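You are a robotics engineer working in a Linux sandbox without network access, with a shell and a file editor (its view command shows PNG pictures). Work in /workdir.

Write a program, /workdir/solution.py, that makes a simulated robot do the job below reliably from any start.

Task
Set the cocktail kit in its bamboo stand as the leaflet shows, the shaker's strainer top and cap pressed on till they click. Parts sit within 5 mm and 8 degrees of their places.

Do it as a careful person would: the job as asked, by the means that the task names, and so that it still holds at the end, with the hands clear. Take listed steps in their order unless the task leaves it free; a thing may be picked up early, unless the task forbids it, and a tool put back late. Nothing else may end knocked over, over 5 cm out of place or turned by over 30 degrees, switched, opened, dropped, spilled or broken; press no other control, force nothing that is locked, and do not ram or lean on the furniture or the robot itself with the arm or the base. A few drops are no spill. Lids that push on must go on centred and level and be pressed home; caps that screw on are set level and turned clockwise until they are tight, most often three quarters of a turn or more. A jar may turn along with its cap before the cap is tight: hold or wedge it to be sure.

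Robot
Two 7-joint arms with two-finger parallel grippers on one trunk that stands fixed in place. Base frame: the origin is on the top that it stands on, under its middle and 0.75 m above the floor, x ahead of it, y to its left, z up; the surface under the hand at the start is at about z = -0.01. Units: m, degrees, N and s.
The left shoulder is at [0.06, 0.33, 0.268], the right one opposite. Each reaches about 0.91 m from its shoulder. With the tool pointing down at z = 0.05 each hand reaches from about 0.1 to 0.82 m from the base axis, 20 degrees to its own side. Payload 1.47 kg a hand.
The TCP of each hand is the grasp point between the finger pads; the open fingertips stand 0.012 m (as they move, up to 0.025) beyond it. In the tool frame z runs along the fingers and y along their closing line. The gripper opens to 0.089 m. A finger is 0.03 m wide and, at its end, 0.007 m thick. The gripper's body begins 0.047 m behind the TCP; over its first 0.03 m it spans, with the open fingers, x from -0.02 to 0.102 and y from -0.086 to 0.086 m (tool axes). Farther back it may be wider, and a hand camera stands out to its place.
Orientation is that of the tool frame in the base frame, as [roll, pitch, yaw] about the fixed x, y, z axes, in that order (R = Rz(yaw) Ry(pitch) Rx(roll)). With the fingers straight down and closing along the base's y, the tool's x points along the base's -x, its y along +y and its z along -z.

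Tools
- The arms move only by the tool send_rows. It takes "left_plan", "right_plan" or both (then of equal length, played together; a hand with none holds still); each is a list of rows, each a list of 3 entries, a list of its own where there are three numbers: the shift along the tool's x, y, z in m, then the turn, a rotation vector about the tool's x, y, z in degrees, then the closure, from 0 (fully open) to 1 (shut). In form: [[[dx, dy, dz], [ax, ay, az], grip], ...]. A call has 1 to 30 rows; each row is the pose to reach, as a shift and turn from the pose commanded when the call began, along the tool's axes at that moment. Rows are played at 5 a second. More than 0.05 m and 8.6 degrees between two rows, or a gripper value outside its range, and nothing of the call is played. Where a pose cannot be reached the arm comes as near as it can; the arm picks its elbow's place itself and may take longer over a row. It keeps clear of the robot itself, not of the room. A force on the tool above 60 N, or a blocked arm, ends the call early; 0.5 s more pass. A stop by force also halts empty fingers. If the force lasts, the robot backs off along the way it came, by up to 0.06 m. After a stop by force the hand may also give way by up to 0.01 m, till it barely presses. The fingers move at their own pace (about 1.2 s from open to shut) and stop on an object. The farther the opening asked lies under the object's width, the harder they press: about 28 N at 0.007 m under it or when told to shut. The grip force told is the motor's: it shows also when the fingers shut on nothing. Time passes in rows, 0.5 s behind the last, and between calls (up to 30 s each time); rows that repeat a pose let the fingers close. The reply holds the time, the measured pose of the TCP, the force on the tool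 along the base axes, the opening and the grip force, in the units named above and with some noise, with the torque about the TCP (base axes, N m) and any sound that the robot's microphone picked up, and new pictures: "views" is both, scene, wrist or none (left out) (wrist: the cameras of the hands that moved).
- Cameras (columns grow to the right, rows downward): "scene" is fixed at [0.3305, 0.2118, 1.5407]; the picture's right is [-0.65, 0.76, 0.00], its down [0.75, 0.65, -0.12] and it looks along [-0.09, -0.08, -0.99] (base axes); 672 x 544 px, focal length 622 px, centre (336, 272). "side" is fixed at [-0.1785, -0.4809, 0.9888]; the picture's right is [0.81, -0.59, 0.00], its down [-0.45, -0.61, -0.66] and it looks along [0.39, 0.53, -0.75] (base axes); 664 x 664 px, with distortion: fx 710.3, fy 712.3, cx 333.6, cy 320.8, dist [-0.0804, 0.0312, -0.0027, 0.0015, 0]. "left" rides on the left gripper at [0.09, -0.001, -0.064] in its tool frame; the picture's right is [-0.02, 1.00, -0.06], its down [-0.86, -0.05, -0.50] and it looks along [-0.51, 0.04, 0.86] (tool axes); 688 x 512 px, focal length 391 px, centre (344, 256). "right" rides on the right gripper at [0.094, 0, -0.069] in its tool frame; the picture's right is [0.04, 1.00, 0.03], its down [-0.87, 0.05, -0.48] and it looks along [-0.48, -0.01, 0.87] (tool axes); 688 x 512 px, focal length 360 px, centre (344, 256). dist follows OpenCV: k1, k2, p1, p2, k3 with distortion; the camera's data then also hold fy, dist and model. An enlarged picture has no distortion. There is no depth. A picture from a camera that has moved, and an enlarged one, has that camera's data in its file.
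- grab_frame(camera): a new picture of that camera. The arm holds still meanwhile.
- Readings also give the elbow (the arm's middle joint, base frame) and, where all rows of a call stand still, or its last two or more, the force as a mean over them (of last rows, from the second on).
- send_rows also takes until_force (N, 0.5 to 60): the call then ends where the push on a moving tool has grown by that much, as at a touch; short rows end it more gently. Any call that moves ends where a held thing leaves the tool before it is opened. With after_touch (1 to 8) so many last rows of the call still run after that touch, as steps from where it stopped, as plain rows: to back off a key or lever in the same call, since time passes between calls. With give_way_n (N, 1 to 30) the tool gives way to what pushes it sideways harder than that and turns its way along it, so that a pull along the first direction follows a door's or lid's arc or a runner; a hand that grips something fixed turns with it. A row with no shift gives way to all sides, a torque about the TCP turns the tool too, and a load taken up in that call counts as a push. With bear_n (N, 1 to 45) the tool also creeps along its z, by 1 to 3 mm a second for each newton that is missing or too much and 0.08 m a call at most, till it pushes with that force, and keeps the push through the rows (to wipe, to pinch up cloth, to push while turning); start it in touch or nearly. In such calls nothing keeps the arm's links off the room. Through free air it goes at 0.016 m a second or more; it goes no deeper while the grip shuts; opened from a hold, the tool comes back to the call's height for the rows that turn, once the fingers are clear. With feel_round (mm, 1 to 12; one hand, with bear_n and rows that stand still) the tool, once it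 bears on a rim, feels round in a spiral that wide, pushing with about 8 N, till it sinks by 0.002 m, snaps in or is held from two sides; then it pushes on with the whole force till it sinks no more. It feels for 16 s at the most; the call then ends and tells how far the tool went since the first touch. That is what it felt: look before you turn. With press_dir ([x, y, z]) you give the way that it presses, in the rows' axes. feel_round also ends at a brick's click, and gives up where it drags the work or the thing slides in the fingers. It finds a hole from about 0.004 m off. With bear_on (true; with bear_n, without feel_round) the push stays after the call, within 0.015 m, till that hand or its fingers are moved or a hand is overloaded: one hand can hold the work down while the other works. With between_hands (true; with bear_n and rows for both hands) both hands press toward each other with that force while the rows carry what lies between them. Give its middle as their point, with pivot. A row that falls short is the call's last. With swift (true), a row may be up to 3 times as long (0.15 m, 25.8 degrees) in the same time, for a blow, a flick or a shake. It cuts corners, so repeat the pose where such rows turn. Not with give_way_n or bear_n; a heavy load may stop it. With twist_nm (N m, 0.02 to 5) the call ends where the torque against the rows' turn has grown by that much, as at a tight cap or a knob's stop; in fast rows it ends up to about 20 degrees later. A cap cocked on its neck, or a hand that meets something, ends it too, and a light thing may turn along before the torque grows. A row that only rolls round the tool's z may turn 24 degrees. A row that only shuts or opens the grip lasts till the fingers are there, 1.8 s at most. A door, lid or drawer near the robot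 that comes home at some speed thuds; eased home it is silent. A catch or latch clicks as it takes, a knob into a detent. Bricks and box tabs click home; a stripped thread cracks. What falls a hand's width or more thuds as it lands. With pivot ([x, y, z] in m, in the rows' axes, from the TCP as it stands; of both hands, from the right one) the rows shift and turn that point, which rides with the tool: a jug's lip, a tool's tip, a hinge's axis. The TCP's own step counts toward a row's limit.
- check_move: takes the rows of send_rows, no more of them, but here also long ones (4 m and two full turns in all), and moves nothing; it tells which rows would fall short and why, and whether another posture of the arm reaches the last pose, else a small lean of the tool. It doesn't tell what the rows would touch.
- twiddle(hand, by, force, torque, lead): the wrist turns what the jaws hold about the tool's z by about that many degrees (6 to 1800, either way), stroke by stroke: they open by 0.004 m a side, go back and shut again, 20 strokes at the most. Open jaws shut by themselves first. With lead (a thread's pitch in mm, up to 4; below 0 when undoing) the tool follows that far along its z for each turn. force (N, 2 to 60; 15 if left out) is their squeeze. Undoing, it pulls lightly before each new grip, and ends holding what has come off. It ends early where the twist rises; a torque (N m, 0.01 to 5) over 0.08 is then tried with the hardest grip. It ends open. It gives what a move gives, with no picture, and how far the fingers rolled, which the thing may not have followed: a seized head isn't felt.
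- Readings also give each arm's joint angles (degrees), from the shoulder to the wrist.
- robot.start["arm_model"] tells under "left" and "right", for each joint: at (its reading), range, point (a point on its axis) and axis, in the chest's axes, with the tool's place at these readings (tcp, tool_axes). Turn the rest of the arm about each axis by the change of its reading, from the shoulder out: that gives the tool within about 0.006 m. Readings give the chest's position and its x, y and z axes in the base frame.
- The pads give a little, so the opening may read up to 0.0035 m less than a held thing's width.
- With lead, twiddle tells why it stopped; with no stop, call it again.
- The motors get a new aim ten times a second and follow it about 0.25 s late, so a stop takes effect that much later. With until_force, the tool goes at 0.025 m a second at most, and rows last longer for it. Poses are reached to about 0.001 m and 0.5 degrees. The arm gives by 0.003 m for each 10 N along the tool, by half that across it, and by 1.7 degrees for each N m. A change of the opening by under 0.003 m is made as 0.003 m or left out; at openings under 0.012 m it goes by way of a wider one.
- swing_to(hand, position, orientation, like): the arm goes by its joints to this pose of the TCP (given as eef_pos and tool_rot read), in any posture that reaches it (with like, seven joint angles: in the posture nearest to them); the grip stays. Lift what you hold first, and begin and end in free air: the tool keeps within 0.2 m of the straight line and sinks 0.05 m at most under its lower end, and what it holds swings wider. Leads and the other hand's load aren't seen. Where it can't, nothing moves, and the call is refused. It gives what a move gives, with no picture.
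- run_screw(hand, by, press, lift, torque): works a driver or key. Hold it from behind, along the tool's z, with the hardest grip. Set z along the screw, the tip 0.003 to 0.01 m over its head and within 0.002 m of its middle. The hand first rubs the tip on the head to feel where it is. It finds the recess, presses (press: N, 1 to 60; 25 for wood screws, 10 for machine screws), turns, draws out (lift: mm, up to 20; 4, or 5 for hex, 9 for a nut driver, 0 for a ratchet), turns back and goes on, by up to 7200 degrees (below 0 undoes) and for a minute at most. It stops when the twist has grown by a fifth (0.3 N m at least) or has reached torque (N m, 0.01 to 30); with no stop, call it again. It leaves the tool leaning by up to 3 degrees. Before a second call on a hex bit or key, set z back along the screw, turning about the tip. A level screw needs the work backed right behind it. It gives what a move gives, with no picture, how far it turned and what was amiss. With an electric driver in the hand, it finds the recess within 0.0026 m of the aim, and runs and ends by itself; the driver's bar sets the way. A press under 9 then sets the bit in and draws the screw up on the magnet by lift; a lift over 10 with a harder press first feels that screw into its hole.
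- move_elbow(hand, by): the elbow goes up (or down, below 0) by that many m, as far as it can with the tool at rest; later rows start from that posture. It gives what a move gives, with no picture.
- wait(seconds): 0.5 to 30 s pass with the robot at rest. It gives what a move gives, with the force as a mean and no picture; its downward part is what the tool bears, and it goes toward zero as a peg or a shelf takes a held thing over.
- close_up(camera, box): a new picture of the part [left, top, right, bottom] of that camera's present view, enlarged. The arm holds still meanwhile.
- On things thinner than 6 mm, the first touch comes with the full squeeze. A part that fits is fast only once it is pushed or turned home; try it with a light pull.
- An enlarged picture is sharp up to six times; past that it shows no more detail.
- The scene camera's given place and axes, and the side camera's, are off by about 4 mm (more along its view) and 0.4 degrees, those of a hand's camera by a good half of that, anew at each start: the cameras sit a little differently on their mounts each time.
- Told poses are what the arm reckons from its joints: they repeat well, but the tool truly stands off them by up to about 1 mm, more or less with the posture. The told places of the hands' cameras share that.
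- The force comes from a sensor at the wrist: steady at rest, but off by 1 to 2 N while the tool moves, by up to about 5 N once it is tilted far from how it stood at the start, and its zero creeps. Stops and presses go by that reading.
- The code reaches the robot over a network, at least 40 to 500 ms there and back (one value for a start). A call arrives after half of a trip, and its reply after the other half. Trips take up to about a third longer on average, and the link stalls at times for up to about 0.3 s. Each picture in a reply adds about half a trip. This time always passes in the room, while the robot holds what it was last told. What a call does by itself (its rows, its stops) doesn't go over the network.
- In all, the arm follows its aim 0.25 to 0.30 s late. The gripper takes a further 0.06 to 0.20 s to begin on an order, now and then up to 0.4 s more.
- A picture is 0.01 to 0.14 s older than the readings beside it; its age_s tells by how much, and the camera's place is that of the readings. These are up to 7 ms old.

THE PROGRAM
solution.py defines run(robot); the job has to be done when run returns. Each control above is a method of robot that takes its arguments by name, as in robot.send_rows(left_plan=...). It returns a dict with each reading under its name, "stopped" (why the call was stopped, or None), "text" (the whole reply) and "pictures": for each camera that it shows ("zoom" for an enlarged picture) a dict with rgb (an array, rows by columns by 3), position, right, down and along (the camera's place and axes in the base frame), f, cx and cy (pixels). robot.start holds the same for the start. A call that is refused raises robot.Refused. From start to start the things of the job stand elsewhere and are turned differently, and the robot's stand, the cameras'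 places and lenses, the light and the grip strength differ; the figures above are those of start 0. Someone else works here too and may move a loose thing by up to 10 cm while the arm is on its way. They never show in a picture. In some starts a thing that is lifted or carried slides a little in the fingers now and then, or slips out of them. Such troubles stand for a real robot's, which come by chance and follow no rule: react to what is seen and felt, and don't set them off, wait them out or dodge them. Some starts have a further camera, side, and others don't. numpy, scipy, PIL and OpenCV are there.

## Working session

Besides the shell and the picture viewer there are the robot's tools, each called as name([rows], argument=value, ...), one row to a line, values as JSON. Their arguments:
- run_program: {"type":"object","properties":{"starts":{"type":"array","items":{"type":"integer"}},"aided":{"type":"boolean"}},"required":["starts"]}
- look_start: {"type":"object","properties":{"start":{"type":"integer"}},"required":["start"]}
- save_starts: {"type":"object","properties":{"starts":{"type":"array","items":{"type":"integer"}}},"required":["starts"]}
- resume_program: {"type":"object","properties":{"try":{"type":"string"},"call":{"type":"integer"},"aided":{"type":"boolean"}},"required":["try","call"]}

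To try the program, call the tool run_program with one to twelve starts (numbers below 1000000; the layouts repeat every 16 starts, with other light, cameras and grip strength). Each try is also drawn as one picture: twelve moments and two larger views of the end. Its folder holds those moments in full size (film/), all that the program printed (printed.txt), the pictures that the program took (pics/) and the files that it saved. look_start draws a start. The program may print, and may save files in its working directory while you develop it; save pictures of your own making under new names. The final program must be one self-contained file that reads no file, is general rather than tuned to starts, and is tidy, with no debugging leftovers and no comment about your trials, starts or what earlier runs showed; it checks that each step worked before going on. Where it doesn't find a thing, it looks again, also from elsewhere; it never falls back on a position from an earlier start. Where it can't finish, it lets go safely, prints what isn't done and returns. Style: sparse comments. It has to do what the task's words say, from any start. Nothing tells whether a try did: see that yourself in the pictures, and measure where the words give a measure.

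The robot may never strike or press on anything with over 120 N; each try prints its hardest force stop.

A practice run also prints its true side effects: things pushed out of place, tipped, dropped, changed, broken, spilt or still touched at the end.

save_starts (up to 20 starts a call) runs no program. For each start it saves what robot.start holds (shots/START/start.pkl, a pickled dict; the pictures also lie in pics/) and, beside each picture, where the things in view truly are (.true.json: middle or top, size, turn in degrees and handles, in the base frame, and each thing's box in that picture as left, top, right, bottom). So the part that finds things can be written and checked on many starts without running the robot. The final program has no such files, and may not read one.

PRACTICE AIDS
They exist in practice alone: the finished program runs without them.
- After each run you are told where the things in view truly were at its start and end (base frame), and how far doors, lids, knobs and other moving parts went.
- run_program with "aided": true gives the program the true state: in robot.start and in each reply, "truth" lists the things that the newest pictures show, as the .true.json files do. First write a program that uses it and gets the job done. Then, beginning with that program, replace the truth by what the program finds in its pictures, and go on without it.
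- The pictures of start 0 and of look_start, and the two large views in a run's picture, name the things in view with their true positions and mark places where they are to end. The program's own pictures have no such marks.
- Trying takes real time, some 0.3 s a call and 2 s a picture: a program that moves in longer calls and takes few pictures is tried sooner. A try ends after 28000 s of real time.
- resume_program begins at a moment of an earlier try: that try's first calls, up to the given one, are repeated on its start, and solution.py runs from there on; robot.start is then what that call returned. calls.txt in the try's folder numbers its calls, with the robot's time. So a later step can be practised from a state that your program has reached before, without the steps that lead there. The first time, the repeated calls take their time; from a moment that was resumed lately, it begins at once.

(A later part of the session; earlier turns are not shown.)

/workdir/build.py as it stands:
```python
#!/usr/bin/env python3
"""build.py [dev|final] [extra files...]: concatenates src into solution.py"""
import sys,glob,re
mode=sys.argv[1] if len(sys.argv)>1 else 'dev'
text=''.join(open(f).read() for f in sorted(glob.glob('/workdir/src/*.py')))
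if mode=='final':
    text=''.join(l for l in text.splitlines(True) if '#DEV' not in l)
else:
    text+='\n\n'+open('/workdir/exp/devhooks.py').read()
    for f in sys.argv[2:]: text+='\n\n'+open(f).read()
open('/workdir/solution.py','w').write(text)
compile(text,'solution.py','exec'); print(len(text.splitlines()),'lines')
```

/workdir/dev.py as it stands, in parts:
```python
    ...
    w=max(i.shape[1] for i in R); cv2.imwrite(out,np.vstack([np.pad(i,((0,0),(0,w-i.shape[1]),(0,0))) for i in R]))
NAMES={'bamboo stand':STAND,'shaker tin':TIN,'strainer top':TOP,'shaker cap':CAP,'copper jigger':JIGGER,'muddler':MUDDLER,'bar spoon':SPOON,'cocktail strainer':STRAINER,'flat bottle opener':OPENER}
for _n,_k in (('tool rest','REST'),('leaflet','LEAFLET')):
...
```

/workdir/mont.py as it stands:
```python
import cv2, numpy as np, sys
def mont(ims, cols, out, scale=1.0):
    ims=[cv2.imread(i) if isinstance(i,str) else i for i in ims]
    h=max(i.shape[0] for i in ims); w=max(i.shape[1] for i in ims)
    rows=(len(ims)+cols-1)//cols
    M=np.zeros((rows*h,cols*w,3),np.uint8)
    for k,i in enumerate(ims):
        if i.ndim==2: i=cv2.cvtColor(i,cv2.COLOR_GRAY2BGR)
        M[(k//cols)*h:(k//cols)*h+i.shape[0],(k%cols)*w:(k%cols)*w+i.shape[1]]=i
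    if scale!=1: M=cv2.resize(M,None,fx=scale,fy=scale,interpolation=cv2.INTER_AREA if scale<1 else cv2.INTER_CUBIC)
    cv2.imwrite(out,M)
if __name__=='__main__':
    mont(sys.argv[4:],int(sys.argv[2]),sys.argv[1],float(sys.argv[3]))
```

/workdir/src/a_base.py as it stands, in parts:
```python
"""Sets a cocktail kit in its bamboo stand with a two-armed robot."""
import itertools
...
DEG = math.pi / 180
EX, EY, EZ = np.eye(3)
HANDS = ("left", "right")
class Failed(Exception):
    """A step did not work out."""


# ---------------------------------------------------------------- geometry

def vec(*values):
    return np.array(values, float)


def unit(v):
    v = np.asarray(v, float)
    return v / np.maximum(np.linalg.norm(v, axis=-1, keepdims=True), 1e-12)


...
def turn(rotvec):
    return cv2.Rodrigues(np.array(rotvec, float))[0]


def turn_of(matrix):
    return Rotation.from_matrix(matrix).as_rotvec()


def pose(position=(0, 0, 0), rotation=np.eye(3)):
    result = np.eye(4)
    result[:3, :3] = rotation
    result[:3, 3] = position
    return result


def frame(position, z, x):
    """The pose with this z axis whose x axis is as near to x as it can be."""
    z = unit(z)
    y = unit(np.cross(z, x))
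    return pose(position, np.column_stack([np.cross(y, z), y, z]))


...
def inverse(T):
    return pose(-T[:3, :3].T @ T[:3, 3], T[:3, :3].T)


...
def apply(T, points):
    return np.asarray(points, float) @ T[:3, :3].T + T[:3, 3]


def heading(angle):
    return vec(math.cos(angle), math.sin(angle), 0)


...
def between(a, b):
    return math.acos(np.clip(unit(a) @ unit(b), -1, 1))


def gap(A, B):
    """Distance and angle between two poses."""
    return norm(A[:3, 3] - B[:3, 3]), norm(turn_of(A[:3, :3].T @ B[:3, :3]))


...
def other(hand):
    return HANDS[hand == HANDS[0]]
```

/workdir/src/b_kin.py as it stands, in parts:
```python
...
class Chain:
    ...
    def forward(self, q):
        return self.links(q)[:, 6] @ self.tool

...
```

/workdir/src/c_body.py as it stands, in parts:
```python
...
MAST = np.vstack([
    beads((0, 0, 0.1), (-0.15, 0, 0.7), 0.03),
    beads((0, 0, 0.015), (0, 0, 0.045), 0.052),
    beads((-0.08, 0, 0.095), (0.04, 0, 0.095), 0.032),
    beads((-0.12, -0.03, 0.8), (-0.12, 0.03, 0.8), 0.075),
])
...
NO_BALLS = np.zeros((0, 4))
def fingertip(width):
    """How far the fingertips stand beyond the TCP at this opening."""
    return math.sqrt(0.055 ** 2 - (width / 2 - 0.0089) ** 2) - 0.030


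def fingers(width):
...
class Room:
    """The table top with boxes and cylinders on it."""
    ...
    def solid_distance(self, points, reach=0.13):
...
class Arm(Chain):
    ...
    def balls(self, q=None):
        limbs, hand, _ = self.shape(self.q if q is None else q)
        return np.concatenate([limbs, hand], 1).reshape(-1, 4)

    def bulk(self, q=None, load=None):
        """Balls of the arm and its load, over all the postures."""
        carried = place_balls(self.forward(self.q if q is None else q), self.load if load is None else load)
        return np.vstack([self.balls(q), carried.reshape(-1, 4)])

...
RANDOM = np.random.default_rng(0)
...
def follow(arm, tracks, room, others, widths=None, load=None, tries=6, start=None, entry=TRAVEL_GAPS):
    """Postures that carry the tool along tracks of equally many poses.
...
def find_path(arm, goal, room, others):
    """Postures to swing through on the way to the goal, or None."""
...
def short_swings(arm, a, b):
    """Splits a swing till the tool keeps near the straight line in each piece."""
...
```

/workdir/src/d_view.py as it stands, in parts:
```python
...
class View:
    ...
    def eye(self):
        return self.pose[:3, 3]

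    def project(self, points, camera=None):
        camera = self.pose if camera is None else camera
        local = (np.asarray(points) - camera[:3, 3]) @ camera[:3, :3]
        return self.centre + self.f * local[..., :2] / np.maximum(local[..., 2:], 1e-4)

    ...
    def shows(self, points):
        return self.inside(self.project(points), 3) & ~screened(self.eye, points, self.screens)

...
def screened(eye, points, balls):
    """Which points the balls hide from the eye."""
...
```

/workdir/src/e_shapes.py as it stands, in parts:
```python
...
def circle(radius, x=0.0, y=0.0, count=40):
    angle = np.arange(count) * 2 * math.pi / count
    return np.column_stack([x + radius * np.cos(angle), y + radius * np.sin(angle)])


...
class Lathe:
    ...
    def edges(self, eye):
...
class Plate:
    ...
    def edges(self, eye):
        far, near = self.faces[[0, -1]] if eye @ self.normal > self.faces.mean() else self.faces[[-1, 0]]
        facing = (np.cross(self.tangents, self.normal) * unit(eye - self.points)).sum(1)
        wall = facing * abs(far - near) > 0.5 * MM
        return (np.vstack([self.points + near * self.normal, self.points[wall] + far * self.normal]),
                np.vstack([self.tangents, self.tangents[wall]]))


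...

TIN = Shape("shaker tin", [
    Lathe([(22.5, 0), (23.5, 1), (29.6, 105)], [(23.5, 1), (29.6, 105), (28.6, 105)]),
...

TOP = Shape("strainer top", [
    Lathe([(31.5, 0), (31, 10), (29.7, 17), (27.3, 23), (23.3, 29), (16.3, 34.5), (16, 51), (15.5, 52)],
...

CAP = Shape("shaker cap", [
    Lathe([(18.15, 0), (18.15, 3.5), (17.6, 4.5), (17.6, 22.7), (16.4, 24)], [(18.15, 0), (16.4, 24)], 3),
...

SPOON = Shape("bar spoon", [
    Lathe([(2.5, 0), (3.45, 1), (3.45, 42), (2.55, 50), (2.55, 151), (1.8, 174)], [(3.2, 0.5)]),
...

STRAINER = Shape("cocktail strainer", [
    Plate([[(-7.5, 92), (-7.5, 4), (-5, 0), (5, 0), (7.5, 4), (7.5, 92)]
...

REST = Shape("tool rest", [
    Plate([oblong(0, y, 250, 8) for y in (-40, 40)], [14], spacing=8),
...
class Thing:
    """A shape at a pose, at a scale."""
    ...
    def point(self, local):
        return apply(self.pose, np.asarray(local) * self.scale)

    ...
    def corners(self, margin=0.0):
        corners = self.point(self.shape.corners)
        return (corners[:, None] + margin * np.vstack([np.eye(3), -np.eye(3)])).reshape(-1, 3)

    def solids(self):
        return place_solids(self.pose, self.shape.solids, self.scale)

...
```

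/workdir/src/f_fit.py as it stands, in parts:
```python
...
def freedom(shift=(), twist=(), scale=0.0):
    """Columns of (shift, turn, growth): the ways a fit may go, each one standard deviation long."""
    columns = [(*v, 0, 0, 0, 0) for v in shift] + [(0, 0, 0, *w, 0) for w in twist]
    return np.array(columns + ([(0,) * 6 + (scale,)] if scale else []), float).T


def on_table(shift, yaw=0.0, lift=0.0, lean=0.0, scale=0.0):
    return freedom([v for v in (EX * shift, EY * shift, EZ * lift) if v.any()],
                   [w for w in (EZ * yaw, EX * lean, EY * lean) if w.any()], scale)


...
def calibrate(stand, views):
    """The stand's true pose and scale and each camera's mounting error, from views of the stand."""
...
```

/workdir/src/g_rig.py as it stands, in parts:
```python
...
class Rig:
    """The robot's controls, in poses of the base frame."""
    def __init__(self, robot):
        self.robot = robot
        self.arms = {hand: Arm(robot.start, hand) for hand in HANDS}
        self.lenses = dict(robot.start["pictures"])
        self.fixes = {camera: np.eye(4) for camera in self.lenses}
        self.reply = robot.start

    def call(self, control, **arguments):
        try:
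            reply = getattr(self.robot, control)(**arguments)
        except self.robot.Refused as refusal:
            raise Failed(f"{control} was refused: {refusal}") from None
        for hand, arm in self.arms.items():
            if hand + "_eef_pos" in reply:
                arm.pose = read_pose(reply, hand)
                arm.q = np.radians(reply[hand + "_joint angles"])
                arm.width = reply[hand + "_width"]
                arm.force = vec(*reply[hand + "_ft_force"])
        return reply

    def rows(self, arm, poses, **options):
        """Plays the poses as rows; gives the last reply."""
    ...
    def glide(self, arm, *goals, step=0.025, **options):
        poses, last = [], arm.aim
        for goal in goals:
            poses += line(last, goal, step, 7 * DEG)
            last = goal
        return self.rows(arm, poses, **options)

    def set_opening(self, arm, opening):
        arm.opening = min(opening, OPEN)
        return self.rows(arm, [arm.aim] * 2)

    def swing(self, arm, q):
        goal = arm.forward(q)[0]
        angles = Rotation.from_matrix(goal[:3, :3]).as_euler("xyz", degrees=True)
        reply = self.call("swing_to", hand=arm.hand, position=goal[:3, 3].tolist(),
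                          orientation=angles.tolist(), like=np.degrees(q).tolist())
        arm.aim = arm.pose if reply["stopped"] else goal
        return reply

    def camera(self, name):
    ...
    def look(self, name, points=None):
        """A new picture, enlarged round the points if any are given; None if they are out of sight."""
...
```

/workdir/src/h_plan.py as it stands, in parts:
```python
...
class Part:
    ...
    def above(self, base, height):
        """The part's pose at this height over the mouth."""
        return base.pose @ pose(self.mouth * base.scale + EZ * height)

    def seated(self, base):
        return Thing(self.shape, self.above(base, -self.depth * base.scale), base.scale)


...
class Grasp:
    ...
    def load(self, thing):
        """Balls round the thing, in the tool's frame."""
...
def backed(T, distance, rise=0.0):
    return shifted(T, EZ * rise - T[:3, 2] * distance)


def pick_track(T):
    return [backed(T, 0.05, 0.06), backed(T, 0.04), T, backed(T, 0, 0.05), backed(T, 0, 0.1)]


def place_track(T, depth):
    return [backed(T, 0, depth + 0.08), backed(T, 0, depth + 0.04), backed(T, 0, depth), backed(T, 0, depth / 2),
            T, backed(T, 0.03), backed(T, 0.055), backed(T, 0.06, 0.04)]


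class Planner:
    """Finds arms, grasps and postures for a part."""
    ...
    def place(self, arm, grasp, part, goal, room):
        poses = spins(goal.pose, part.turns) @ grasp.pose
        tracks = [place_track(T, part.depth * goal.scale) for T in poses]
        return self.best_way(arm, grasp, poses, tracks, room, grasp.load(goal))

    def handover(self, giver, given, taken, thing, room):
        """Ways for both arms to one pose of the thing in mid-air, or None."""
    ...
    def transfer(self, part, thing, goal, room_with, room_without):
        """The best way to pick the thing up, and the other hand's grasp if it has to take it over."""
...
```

```bash
cd /workdir && cat > src/j_work.py <<'E'


# ---------------------------------------------------- moving and looking

LOOK_GAPS = vec(0.04, 0.04, 0.04, 0.035)


def in_sight(eye, points, room, balls):
    """The share of the points that neither the room nor the balls hide."""
    way = points[:, None] + (eye - points)[:, None] * np.geomspace(0.015, 0.95, 40)[:, None]
    return ((room.solid_distance(way, 0.01).min(1) > 0) & ~screened(eye, points, balls)).mean()


def looking_at(arm, point, direction, distance, roll):
    """The tool pose that shows the point from this direction, above the fingers in the picture."""
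    camera = frame(point + direction * distance, -direction, np.cross(EZ, direction))
    return camera @ pose(rotation=turn(EZ * roll) @ turn(EX * -8 * DEG)) @ inverse(arm.mount)


class Bench:
    """The robot among the things that it knows of."""

    def __init__(self, robot):
        self.rig = Rig(robot)
        self.arms = self.rig.arms
        self.planner = Planner(self.arms)
        self.things = {}
        self.unknown = []
        self.floor = 0.0

    def mate(self, arm):
        return self.arms[other(arm.hand)]

    def room(self, *without, extra=()):
        things = [thing for shape, thing in self.things.items() if shape not in without] + list(extra)
        return Room(self.floor, [solid for thing in things for solid in thing.solids()] + self.unknown)

    def travel(self, arm, goal):
        """Swings the arm to a posture round everything in the way."""
        for attempt in range(8):
            path = find_path(arm, goal, self.room(), self.mate(arm).bulk())
            if path is None:
                break
            stops = [q for a, b in zip([arm.q] + path, path) for q in short_swings(arm, a, b)]
            if attempt % 2:
                stops.insert(0, arm.q + RANDOM.uniform(0.3, 0.7) * (stops[0] - arm.q))
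            try:
                if all(self.rig.swing(arm, q) for q in stops):
                    return
            except Refusal as refusal:
                note(refusal)  #DEV
                continue
        raise Failed(f"the {arm.hand} arm found no way")

    def park(self, arm, postures=PARKS):
        for posture in postures:
            try:
                return self.travel(arm, posture)
            except Dropped:
                raise
            except Failed:
                continue
        raise Failed(f"the {arm.hand} arm could not get out of the way")

    def enter(self, way):
        """Takes an arm to the beginning of its way, with the other arm out of it."""
        self.travel(self.mate(way.arm), way.park)
        self.travel(way.arm, way.postures[0])

    def watch(self, arm, points, prefer, avoid=NO_BALLS, distances=(0.24, 0.34), tilts=(35, 50, 65), without=()):
        """Takes a hand's camera to where it sees the points; prefer prices the direction that it looks from."""
        room, middle = self.room(), points.mean(0)
        others = np.vstack([self.mate(arm).bulk(), avoid])
        screens, sight_room = np.vstack([MAST, avoid if len(avoid) else others]), self.room(*without)
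        spots = []
        for bearing, tilt, distance in itertools.product(np.arange(16) * 22.5 * DEG, np.radians(tilts), distances):
            direction = math.cos(tilt) * EZ + math.sin(tilt) * heading(bearing)
            share = in_sight(middle + direction * distance, points, sight_room, screens)
            if share > 0.5:
                spots.append((prefer(direction) + 8 * (1 - share) + 4 * distance, direction, distance))
        spots.sort(key=lambda spot: spot[0])
        best = []
        for i in range(0, len(spots), 16):
            if best and spots[i][0] + 0.8 > best[0][0]:
                break
            options = [(cost, looking_at(arm, middle, direction, distance, roll))
                       for cost, direction, distance in spots[i:i + 16] for roll in np.arange(6) * 60 * DEG]
            ways = follow(arm, [[T] for _, T in options], room, others, tries=3, entry=LOOK_GAPS)
            best = sorted(best + [(cost + options[k][0], q[0]) for cost, k, q in ways], key=lambda way: way[0])
        for _, q in best[:12:4]:
            try:
                self.travel(arm, q)
                self.rig.call("wait", seconds=0.5)
                return True
            except Failed:
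                continue
        return False

    def anchor(self, views, near, extra=()):
        """Corrects each view's camera so that the stand is seen where it is; gives those that show it."""
        stand, room = self.things[STAND], self.room(STAND, extra=extra)
        kept = []
        for view in filter(None, views):
            fit = Fit(stand, [view], freedom(np.eye(3) * 1.2 * MM, np.eye(3) * 0.25 * DEG), near, room=room)
            note("  anchor", view.camera, fit.score, fit.share, fit.steps)  #DEV
            if fit.score > 0.4:
                view.pose = stand.pose @ inverse(fit.thing.pose) @ view.pose
                kept.append(view)
        return kept
E
cat > src/m_job.py <<'E'


# ------------------------------------------------------------------ the job

class Hold:
    """A part in a hand; within is its pose in the frame of the commanded tool pose."""

    def __init__(self, part, scale, arm, grasp):
        self.part, self.scale, self.arm, self.grasp = part, scale, arm, grasp
        self.within = inverse(grasp.pose)

    @property
    def thing(self):
        return Thing(self.part.shape, self.arm.aim @ self.within, self.scale)

    def tool_for(self, T):
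        return T @ inverse(self.within)

    def refit(self, views, room, slide, swivel):
        """Finds how the part now sits in the fingers."""
        x, y, z = self.arm.aim[:3, :3].T
        axis = self.thing.pose[:3, 2]
        twists = [y * swivel, np.cross(y, axis) * 0.6 * DEG]
        if self.part.turns != ROUND:
            twists.append(axis * (8 if self.part.shape is SPOON else 1.5) * DEG)
        ways = freedom([x * slide, z * slide, y * MM], twists)
        fit = Fit(self.thing, views, ways, self.thing.point(self.grasp.point), room=room)
        note("  in hand", fit.scores.values(), fit.steps)  #DEV
        keep(self.part.name, views, fit.thing)  #DEV
        if fit.score > 0.3:
            self.within = inverse(self.arm.aim) @ fit.thing.pose
        return fit


class Job(Bench):
    def grip(self, arm, grasp):
        self.rig.set_opening(arm, max(grasp.width - 0.012, 0))
        note("  width", arm.width, grasp.width)  #DEV
        if not max(grasp.width - 0.0055, 0.0004) < arm.width < grasp.width + 0.003:
            raise Failed("the fingers did not close on it")

    def take(self, part):
        shape = part.shape
        way, taken = self.planner.transfer(part, self.things[shape], part.seated(self.things[part.base]),
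                                           self.room(), self.room(shape))
        arm, grasp = way.arm, way.grasp
        note("take", part.name, arm.hand, grasp, taken)  #DEV
        self.rig.set_opening(arm, grasp.opening)
        self.enter(way)
        relative = inverse(self.things[shape].pose) @ way.pose
        for k in range(2):
            self.rig.glide(arm, pick_track(self.things[shape].pose @ relative)[k])
            thing = self.things[shape]
            view = self.rig.look(arm.hand, thing.corners(0.012))
            fit = Fit(thing, [view], on_table(0.002, 0 if part.turns == ROUND and abs(thing.pose[2, 2]) > 0.9 else DEG,
                                              0.5 * MM), room=self.room(shape))
            note("  before grasp", fit.score, fit.share, (fit.thing.middle - thing.middle) * 1e3)  #DEV
            keep(part.name, [view], fit.thing)  #DEV
            if fit.score > 0.3:
                self.things[shape] = fit.thing
        thing = self.things[shape]
        track = pick_track(thing.pose @ relative)
        self.rig.glide(arm, track[1], track[2], step=0.004, until_force=8)
        self.grip(arm, grasp)
        hold = Hold(part, thing.scale, arm, grasp)
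        del self.things[shape]
        arm.load = grasp.load(thing)
        self.rig.glide(arm, backed(arm.aim, 0, 0.004), backed(arm.aim, 0, 0.012), track[-1], step=0.015)
        return self.hand_over(hold, taken) if taken else hold

    def hand_over(self, hold, taken):
        ways = self.planner.handover(hold.arm, hold.grasp, taken, hold.thing, self.room())
        if ways is None:
            raise Failed("found no place to hand it over")
        giver, taker = ways[0].arm, ways[1].arm
        self.rig.set_opening(taker, taken.opening + 0.012)
        self.enter(ways[0])
        self.travel(taker, ways[1].postures[0])
        self.rig.call("wait", seconds=0.5)
        hold.refit([self.rig.look(hand, hold.thing.corners(0.015)) for hand in HANDS], None, 0.003, 3 * DEG)
        T = hold.thing.pose @ taken.pose
        self.rig.glide(taker, backed(T, 0.05))
        self.rig.glide(taker, T, step=0.004, until_force=6)
        self.grip(taker, taken)
        taker.load, giver.load = taken.load(hold.thing), NO_BALLS
        self.rig.set_opening(giver, hold.grasp.opening)
        self.rig.glide(giver, backed(giver.aim, 0.12))
        return Hold(hold.part, hold.scale, taker, taken)

    def seat(self, hold):
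        part, arm, mate = hold.part, hold.arm, self.mate(hold.arm)
        base = self.things[part.base]
        way = self.planner.place(arm, hold.grasp, part, part.seated(base), self.room())
        if way is None:
            raise Failed("found no way to its place")
        self.enter(way)
        spin = inverse(part.seated(base).pose) @ way.pose @ inverse(hold.grasp.pose)
        mouth = part.above(base, 0)[:3, 3]
        own = unit(((way.pose @ arm.mount)[:3, 3] - mouth) * (1, 1, 0))
        marks = np.array([mouth + heading(a) * 0.012 + EZ * z for a in range(6) for z in (0.002, 0.02)])
        self.watch(mate, marks, lambda d: 3 * (unit(d * (1, 1, 0)) @ own) ** 2 + d[2], arm.balls(way.postures[2:]))
        for k, height in enumerate((0.018, HOVER, HOVER, HOVER)):
            target = hold.tool_for(part.above(base, height) @ spin)
            self.rig.glide(arm, backed(target, 0, 0.006), backed(target, 0, 0.003), backed(target, 0, 0.001), target,
                           step=0.015)
            wanted = hold.thing
            points = np.vstack([wanted.corners(0.01), mouth + 0.045 * np.vstack([np.eye(3), -np.eye(3)])])
            if part.base is not STAND:
                points = np.vstack([points, self.things[TIN].corners(0.03)])
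            views = self.anchor([self.rig.look(hand, points) for hand in HANDS], mouth, [wanted])
            if part.base is not STAND:
                fit = Fit(base, views, on_table(1.5 * MM, 0, MM, 0.6 * DEG), mouth, room=self.room(part.base, extra=[wanted]))
                note("  base", fit.scores.values(), fit.steps)  #DEV
                keep("base", views, fit.thing)  #DEV
                base = self.things[part.base] = fit.thing
            hold.refit(views, self.room(), *((0.002, 2 * DEG) if k == 0 else (MM, 0.7 * DEG)))
            miss = gap(hold.thing.pose, part.above(base, height) @ spin)
            note("  miss", apply(inverse(part.above(base, height)), hold.thing.pose[:3, 3]) * 1e3, miss[1] / DEG)  #DEV
            if height == HOVER and miss[0] < 0.35 * MM and miss[1] < 0.8 * DEG:
                break
        depth = part.depth * hold.scale
        heights = np.concatenate([np.arange(HOVER + 0.006, HOVER, -0.003), np.arange(HOVER, -0.003, -0.0012),
                                  np.arange(-0.003, -depth - 0.012, -0.0025)])
        reply = self.rig.rows(arm, [hold.tool_for(part.above(base, h) @ spin) for h in heights], until_force=6)
        sunk = -apply(inverse(part.above(base, 0)), (arm.pose @ hold.within)[:3, 3])
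        note("  sunk", sunk * 1e3 / hold.scale, reply["stopped"], arm.force)  #DEV
        placed = hold.thing
        arm.load = NO_BALLS
        self.rig.set_opening(arm, hold.grasp.opening)
        self.rig.glide(arm, *place_track(arm.aim, 0)[-2:], step=0.015)
        self.things[part.shape] = placed
        self.check(part)
        if part.base is not STAND:
            self.rig.set_opening(arm, 0)
            top = placed.point(EZ * part.shape.length)
            T = frame(top + EZ * fingertip(0), -EZ, arm.aim[:3, 0])
            self.rig.glide(arm, backed(T, 0.03), backed(T, 0.005))
            reply = self.rig.glide(arm, backed(T, -0.03), step=0.0012, until_force=45)
            note("  pressed", (arm.pose[:3, 3] - T[:3, 3]) * 1e3, reply["text"])  #DEV
            self.rig.glide(arm, backed(T, 0.06))
            self.check(part)

    def check(self, part):
        thing = self.things[part.shape]
        points = np.vstack([thing.corners(0.03), self.things[TIN].corners(0.03)]) if part.base is not STAND else thing.corners(0.03)
        views = self.anchor([self.rig.look(hand, points) for hand in HANDS], thing.middle)
        fit = Fit(thing, views, on_table(1.5 * MM, 0 if part.turns == ROUND else 4 * DEG, 3 * MM, 1.5 * DEG), room=self.room(part.shape))
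        keep("check", views, fit.thing)  #DEV
        self.things[part.shape] = fit.thing
        rel = inverse(part.above(self.things[part.base], 0)) @ fit.thing.pose
        note("  check", fit.scores.values(), rel[:3, 3] * 1e3 / thing.scale, turn_of(rel[:3, :3]) / DEG)  #DEV


HOVER = 0.004
E
python3 - <<'E'
s=open('/workdir/src/a_base.py').read()
s=s.replace('''    """A step did not work out."""
''','''    """A step did not work out."""


class Refusal(Failed):
    """The robot refused a call."""


class Dropped(Failed):
    """The held part has left the fingers."""
''')
open('/workdir/src/a_base.py','w').write(s)
s=open('/workdir/src/g_rig.py').read()
s=s.replace('raise Failed(f"{control} was refused','raise Refusal(f"{control} was refused')
s=s.replace('''    def swing(self, arm, q):
        goal = arm.forward(q)[0]
''','''    def swing(self, arm, q):
        """Swings to a posture; tells whether the arm came near it."""
        goal = arm.forward(q)[0]
        if np.abs(arm.q - q).max() < 8 * DEG and sum(gap(arm.aim, goal)) < 0.002:
            return True
''').replace('''        arm.aim = arm.pose if reply["stopped"] else goal
        return reply
''','''        arm.aim = arm.pose if reply["stopped"] else goal
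        return not reply["stopped"] and np.abs(arm.q - q).max() < 8 * DEG
''').replace("        self.reply = robot.start\n","")
open('/workdir/src/g_rig.py','w').write(s)
E
cat > exp/devhooks.py <<'E'
import time, pickle, traceback, os
np.set_printoptions(precision=2,suppress=True,linewidth=200)
_LOG=[None,0,0.0,0]
def _fmt(a):
    if isinstance(a,float): return '%.4g'%a
    if type(a).__name__=='dict_values': return str(np.array(list(a)))
    if isinstance(a,Grasp):
        c=apply(inverse(a.pose),a.point)
        return 'h%d w%.1f a%d%s pad(%d,%d)'%(a.point[2]*1e3+.5,a.width*1e3,between(a.pose[:3,2],-EZ)/DEG+.5,'+' if a.pose[2,0]<=1e-6 else '-',c[0]*1e3,(fingertip(a.width)-c[2])*1e3)
    return str(a)
def note(*a):
    if _LOG[0] is None: _LOG[0]=open('notes.txt','w',buffering=1)
    _LOG[0].write('[%d %.0f] '%(_LOG[1],_LOG[2])+' '.join(map(_fmt,a))+'\n')
def keep(tag,views,*things):
    ims=[]
    for v in views:
        if v is None: continue
        im=v.rgb[:,:,::-1].copy()
        for th in things:
            P,_=th.edges(v.eye)
            for p,k in zip(v.project(P),v.shows(P)):
                if abs(p).max()<5000: cv2.circle(im,(int(round(p[0]*8)),int(round(p[1]*8))),8,(0,255,0) if k else (0,0,255),-1,cv2.LINE_AA,3)
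        ims.append(im)
    if ims:
        h=max(i.shape[0] for i in ims); _LOG[3]+=1
        cv2.imwrite('k%03d_%03d_%s.jpg'%(_LOG[1],_LOG[3],tag.split()[-1]),np.hstack([np.pad(i,((0,h-i.shape[0]),(0,0),(0,0))) for i in ims]))
class Recorder:
    def __init__(s,robot):
        s.r=robot; s.start=robot.start; s.Refused=robot.Refused; s.f=open('rec.pkl','wb'); s.truth={}
        s.dump('start',{},robot.start)
    def dump(s,n,k,r):
        if isinstance(r,dict):
            for t in r.get('truth') or []: s.truth[t['name']]=t
            r=dict(r); r['pictures']={c:{a:b for a,b in p.items() if a!='rgb'} for c,p in (r.get('pictures') or {}).items()}
        pickle.dump((n,k,r),s.f); s.f.flush()
    def __getattr__(s,n):
        def f(**k):
            _LOG[1]+=1
            try: r=getattr(s.r,n)(**k)
            except s.Refused as e: s.dump(n,k,str(e)); raise
            _LOG[2]=r.get('clock',_LOG[2]); s.dump(n,k,r)
            extra=[l for l in r['text'].splitlines() if not l.startswith(('clock','left_','right_','chest'))]
            if r.get('stopped') or (extra and not r.get('pictures')): note('    !',n,r.get('stopped'),' | '.join(extra)[:400])
            return r
        return f
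NAMES={'bamboo stand':STAND,'shaker tin':TIN,'strainer top':TOP,'shaker cap':CAP,'copper jigger':JIGGER,'muddler':MUDDLER,'bar spoon':SPOON,'cocktail strainer':STRAINER,'flat bottle opener':OPENER,'tool rest':REST,'leaflet':LEAFLET}
def true_thing(truth,n):
    t=truth[n]; s=truth['bamboo stand']['size'][0]/0.28 if n!='leaflet' else t['size'][0]/0.42; sh=NAMES[n]
    R=turn(EZ*t['yaw']*DEG)
    if t['tilt']>45: R=R@turn(EX*-math.pi/2)
    return Thing(sh,pose(np.array(t['centre'])-R@sh.middle*s,R),s)
E
cat > exp/e3.py <<'E'
def run(robot):
    robot=Recorder(robot); job=Job(robot)
    job.things={NAMES[n]:true_thing(robot.truth,n) for n in robot.truth if n in NAMES}
    job.floor=job.things[STAND].pose[2,3]
    for a in job.arms.values(): job.park(a)
    stand=job.things[STAND]; views=[job.rig.look('scene',stand.corners(0.02))]
    job.rig.look('scene'); job.things.update({NAMES[n]:true_thing(robot.truth,n) for n in robot.truth if n in NAMES})
    for a in job.arms.values():
        used=[]
        for k in range(2):
            if job.watch(a,stand.point(np.array([(x,y,0.05) for x in (-.12,0,.12) for y in (-.04,.04)])),lambda d:sum(4*(d@u) for u in used),distances=(0.28,0.36),tilts=(20,35)):
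                v=job.rig.look(a.hand,stand.corners(0.01)); views.append(v); used.append(unit(v.eye-stand.middle))
        job.park(a)
    s2,fx=calibrate(stand,[v for v in views if v]); job.rig.fixes.update(fx); job.things[STAND]=s2; job.floor=s2.pose[2,3]
    note('stand',(s2.middle-stand.middle)*1e3,s2.scale,stand.scale)
    for sh,t in job.things.items():
        if sh is not LEAFLET: t.scale=s2.scale
    for p in PARTS:
        try: job.seat(job.take(p))
        except Exception: note(traceback.format_exc()); print(traceback.format_exc()[-600:]); break
E
python3 build.py dev exp/e3.py
```

```text
1596 lines
```

run_program(starts=[6], aided=true)

```text
start 6: the program ran to its end; ended at 119 s after 63 calls; force stops 0; side effects: kit top is still touched; picture: runs/006_start6/film.png
truly, at the start (base frame, m): bamboo stand middle [0.227, -0.027, 0.014], turned 60.0 degrees; shaker tin middle [0.404, 0.106, 0.042], turned 42.0 degrees; copper jigger middle [0.298, 0.222, 0.034], turned 172.0 degrees; muddler middle [0.252, -0.256, 0.014], turned -68.0 degrees; bar spoon middle [0.282, -0.298, 0.007], turned -68.0 degrees; cocktail strainer middle [0.306, -0.356, 0.011], turned -73.0 degrees; flat bottle opener middle [0.35, -0.434, 0.006], turned -73.0 degrees; strainer top middle [0.112, 0.204, 0.016], turned 75.0 degrees; shaker cap middle [0.367, 0.325, 0.003], turned -95.0 degrees; leaflet middle [0.596, 0.251, 0.131], turned -94.0 degrees; tool rest middle [0.3, -0.344, 0.002], turned -68.0 degrees
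truly, at the end (base frame, m): bamboo stand middle [0.227, -0.027, 0.014], turned 60.0 degrees; shaker tin middle [0.181, -0.106, 0.059], turned -11.0 degrees; copper jigger middle [0.298, 0.222, 0.034], turned 172.0 degrees; muddler middle [0.252, -0.256, 0.014], turned -68.0 degrees; bar spoon middle [0.282, -0.298, 0.007], turned -68.0 degrees; cocktail strainer middle [0.306, -0.356, 0.011], turned -73.0 degrees; flat bottle opener middle [0.35, -0.434, 0.006], turned -73.0 degrees; strainer top middle [0.111, 0.204, 0.117], turned 75.0 degrees; shaker cap middle [0.367, 0.325, 0.003], turned -95.0 degrees
Traceback (most recent call last):
  File "solution.py", line 1595, in run
    try: job.seat(job.take(p))
         ~~~~~~~~^^^^^^^^^^^^^
  File "solution.py", line 1463, in seat
    self.enter(way)
    ~~~~~~~~~~^^^^^
  File "solution.py", line 1325, in enter
    self.travel(self.mate(way.arm), way.park)
    ~~~~~~~~~~~^^^^^^^^^^^^^^^^^^^^^^^^^^^^^^
  File "solution.py", line 1311, in travel
    raise Failed(f"the {arm.hand} arm found no way")
<run_path>.Failed: the left arm found no way
```

```bash
cd /workdir; cat runs/006_start6/notes.txt | cut -c1-330; ls runs/006_start6; python3 mont.py v/m.png 2 0.7 runs/006_start6/k*.jpg
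```

```text
[23 45] calibration 5 of 5 rms 0.4676
[23 45] stand [-0.14  0.04 -0.41] 0.9557 0.9607
[23 45] direct 1.125
[23 45] take shaker tin left h100 w56.6 a0+ pad(0,17) None
[24 49]     ! send_rows None left joints allow a turn about the tool's z of: [180.0, -290.0]
[26 52]     ! send_rows None left joints allow a turn about the tool's z of: [150.0, -140.0]
[27 52]   before grasp 0.8649 1 [-0.74  0.76 -0.09]
[28 55]     ! send_rows None left joints allow a turn about the tool's z of: [150.0, -120.0]
[29 55]   before grasp 0.755 1 [-0.13 -0.04 -0.67]
[30 59]     ! send_rows None left joints allow a turn about the tool's z of: [150.0, -130.0]
[31 61]     ! send_rows None left joints allow a turn about the tool's z of: [150.0, -130.0]
[31 61]   width 0.0569 0.05658
[32 64]     ! send_rows None left joints allow a turn about the tool's z of: [150.0, -130.0]
[37 77]     ! send_rows None left joints allow a turn about the tool's z of: [150.0, -190.0]
[39 77]   anchor left 0.7495 0.3711 [-0.14  0.39 -0.02  0.05  0.21 -0.29]
[39 77]   anchor right 0.9073 0.5781 [-0.3  -0.22  0.15  0.37  0.65 -0.24]
[39 77]   in hand [0.74 0.74] [ 0.12 -0.07 -0.17  0.03  0.33]
[39 77]   miss [-0.39  0.01  0.14] 0.2086
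[40 80]     ! send_rows None left joints allow a turn about the tool's z of: [150.0, -190.0]
[42 80]   anchor left 0.781 0.3359 [ 0.06  0.14 -0.14  0.15  0.35 -0.19]
[42 80]   anchor right 0.9013 0.4922 [-0.38 -0.19  0.13  0.17  0.71 -0.18]
[42 80]   in hand [0.68 0.78] [ 0.44 -0.57 -0.4   0.06  0.32]
[42 80]   miss [-0.44 -0.26  0.57] 0.1981
[43 83]     ! send_rows None left joints allow a turn about the tool's z of: [150.0, -190.0]
[45 83]   anchor left 0.7963 0.332 [-0.04  0.02 -0.15  0.12  0.31 -0.16]
[45 83]   anchor right 0.8991 0.4922 [-0.37 -0.21  0.13  0.17  0.71 -0.22]
[45 83]   in hand [0.73 0.78] [-0.2   0.36  0.78 -0.03 -0.44]
[45 83]   miss [ 0.09  0.4  -0.36] 0.2638
[46 86]     ! send_rows None left joints allow a turn about the tool's z of: [150.0, -190.0]
[48 86]   anchor left 0.7942 0.3281 [-0.14 -0.03 -0.06  0.06  0.25 -0.22]
[48 86]   anchor right 0.9002 0.4922 [-0.36 -0.21  0.13  0.17  0.71 -0.19]
[48 86]   in hand [0.69 0.76] [ 0.18 -0.2  -0.45  0.01  0.47]
[48 86]   miss [-0.18 -0.05  0.2 ] 0.2814
[49 93]     ! send_rows stopped in row 22 (left hand): the force on the tool changed by as much as was asked; the commanded pose now lies on the row's line, as far along as the tool got left joints allow a turn about the tool's z of: [160.0, -190.0] | stopped in row 22 (left hand): the force on the tool changed by as much as was
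[49 93]   sunk [ 0.58  0.37 29.4 ] stopped in row 22 (left hand): the force on the tool changed by as much as was asked; the commanded pose now lies on the row's line, as far along as the tool got [-0.1 -0.1  0.4]
[50 95]     ! send_rows None left joints allow a turn about the tool's z of: [160.0, -190.0]
[51 97]     ! send_rows None left joints allow a turn about the tool's z of: [150.0, -200.0]
[53 97]   anchor left 0.8466 0.5234 [-0.07  0.2   0.15 -0.21  0.51 -0.17]
[53 97]   anchor right 0.8941 0.5273 [-0.13 -0.36  0.14  0.42  0.52 -0.15]
[53 97]   check [0.74 0.8 ] [ -0.04   0.15 -29.26] [  -0.04   -0.1  -157.38]
[53 97] direct 1.436
[53 97] take strainer top right h44 w31.2 a15+ pad(0,7) None
[54 101]     ! send_rows None right joints allow a turn about the tool's z of: [140.0, -210.0]
[57 108]     ! send_rows None right joints allow a turn about the tool's z of: [70.0, -130.0]
[58 108]   before grasp 0.8126 1 [-0.27 -0.15  0.69]
[59 110]     ! send_rows None right joints allow a turn about the tool's z of: [70.0, -130.0]
[60 110]   before grasp 0.8182 1 [-0.13 -0.03 -0.23]
[61 114]     ! send_rows None right joints allow a turn about the tool's z of: [80.0, -130.0]
[62 116]     ! send_rows None right joints allow a turn about the tool's z of: [80.0, -130.0]
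[62 116]   width 0.0312 0.03116
[63 119]     ! send_rows None right joints allow a turn about the tool's z of: [70.0, -120.0]
[63 119] Traceback (most recent call last):
  File "solution.py", line 1595, in run
    try: job.seat(job.take(p))
         ~~~~~~~~^^^^^^^^^^^^^
  File "solution.py", line 1463, in seat
    self.enter(way)
    ~~~~~~~~~~^^^^^
  File "solution.py", line 1325, in enter
    self.travel(self.mate(way.arm), way.park)
    ~~~~~~~~~~~^^^^^^^^^^^^^^^^^^^^^^^^^^^^^^
  File "solution.py", line 1311, in travel
    raise Failed(f"the {arm.hand} arm found no way")
<run_path>.Failed: the left arm found no way

calls.txt
film
film.png
k027_001_tin.jpg
k029_002_tin.jpg
k039_003_tin.jpg
k042_004_tin.jpg
k045_005_tin.jpg
k048_006_tin.jpg
k053_007_check.jpg
k058_008_top.jpg
k060_009_top.jpg
notes.txt
pics
printed.txt
rec.pkl
solution.py
```

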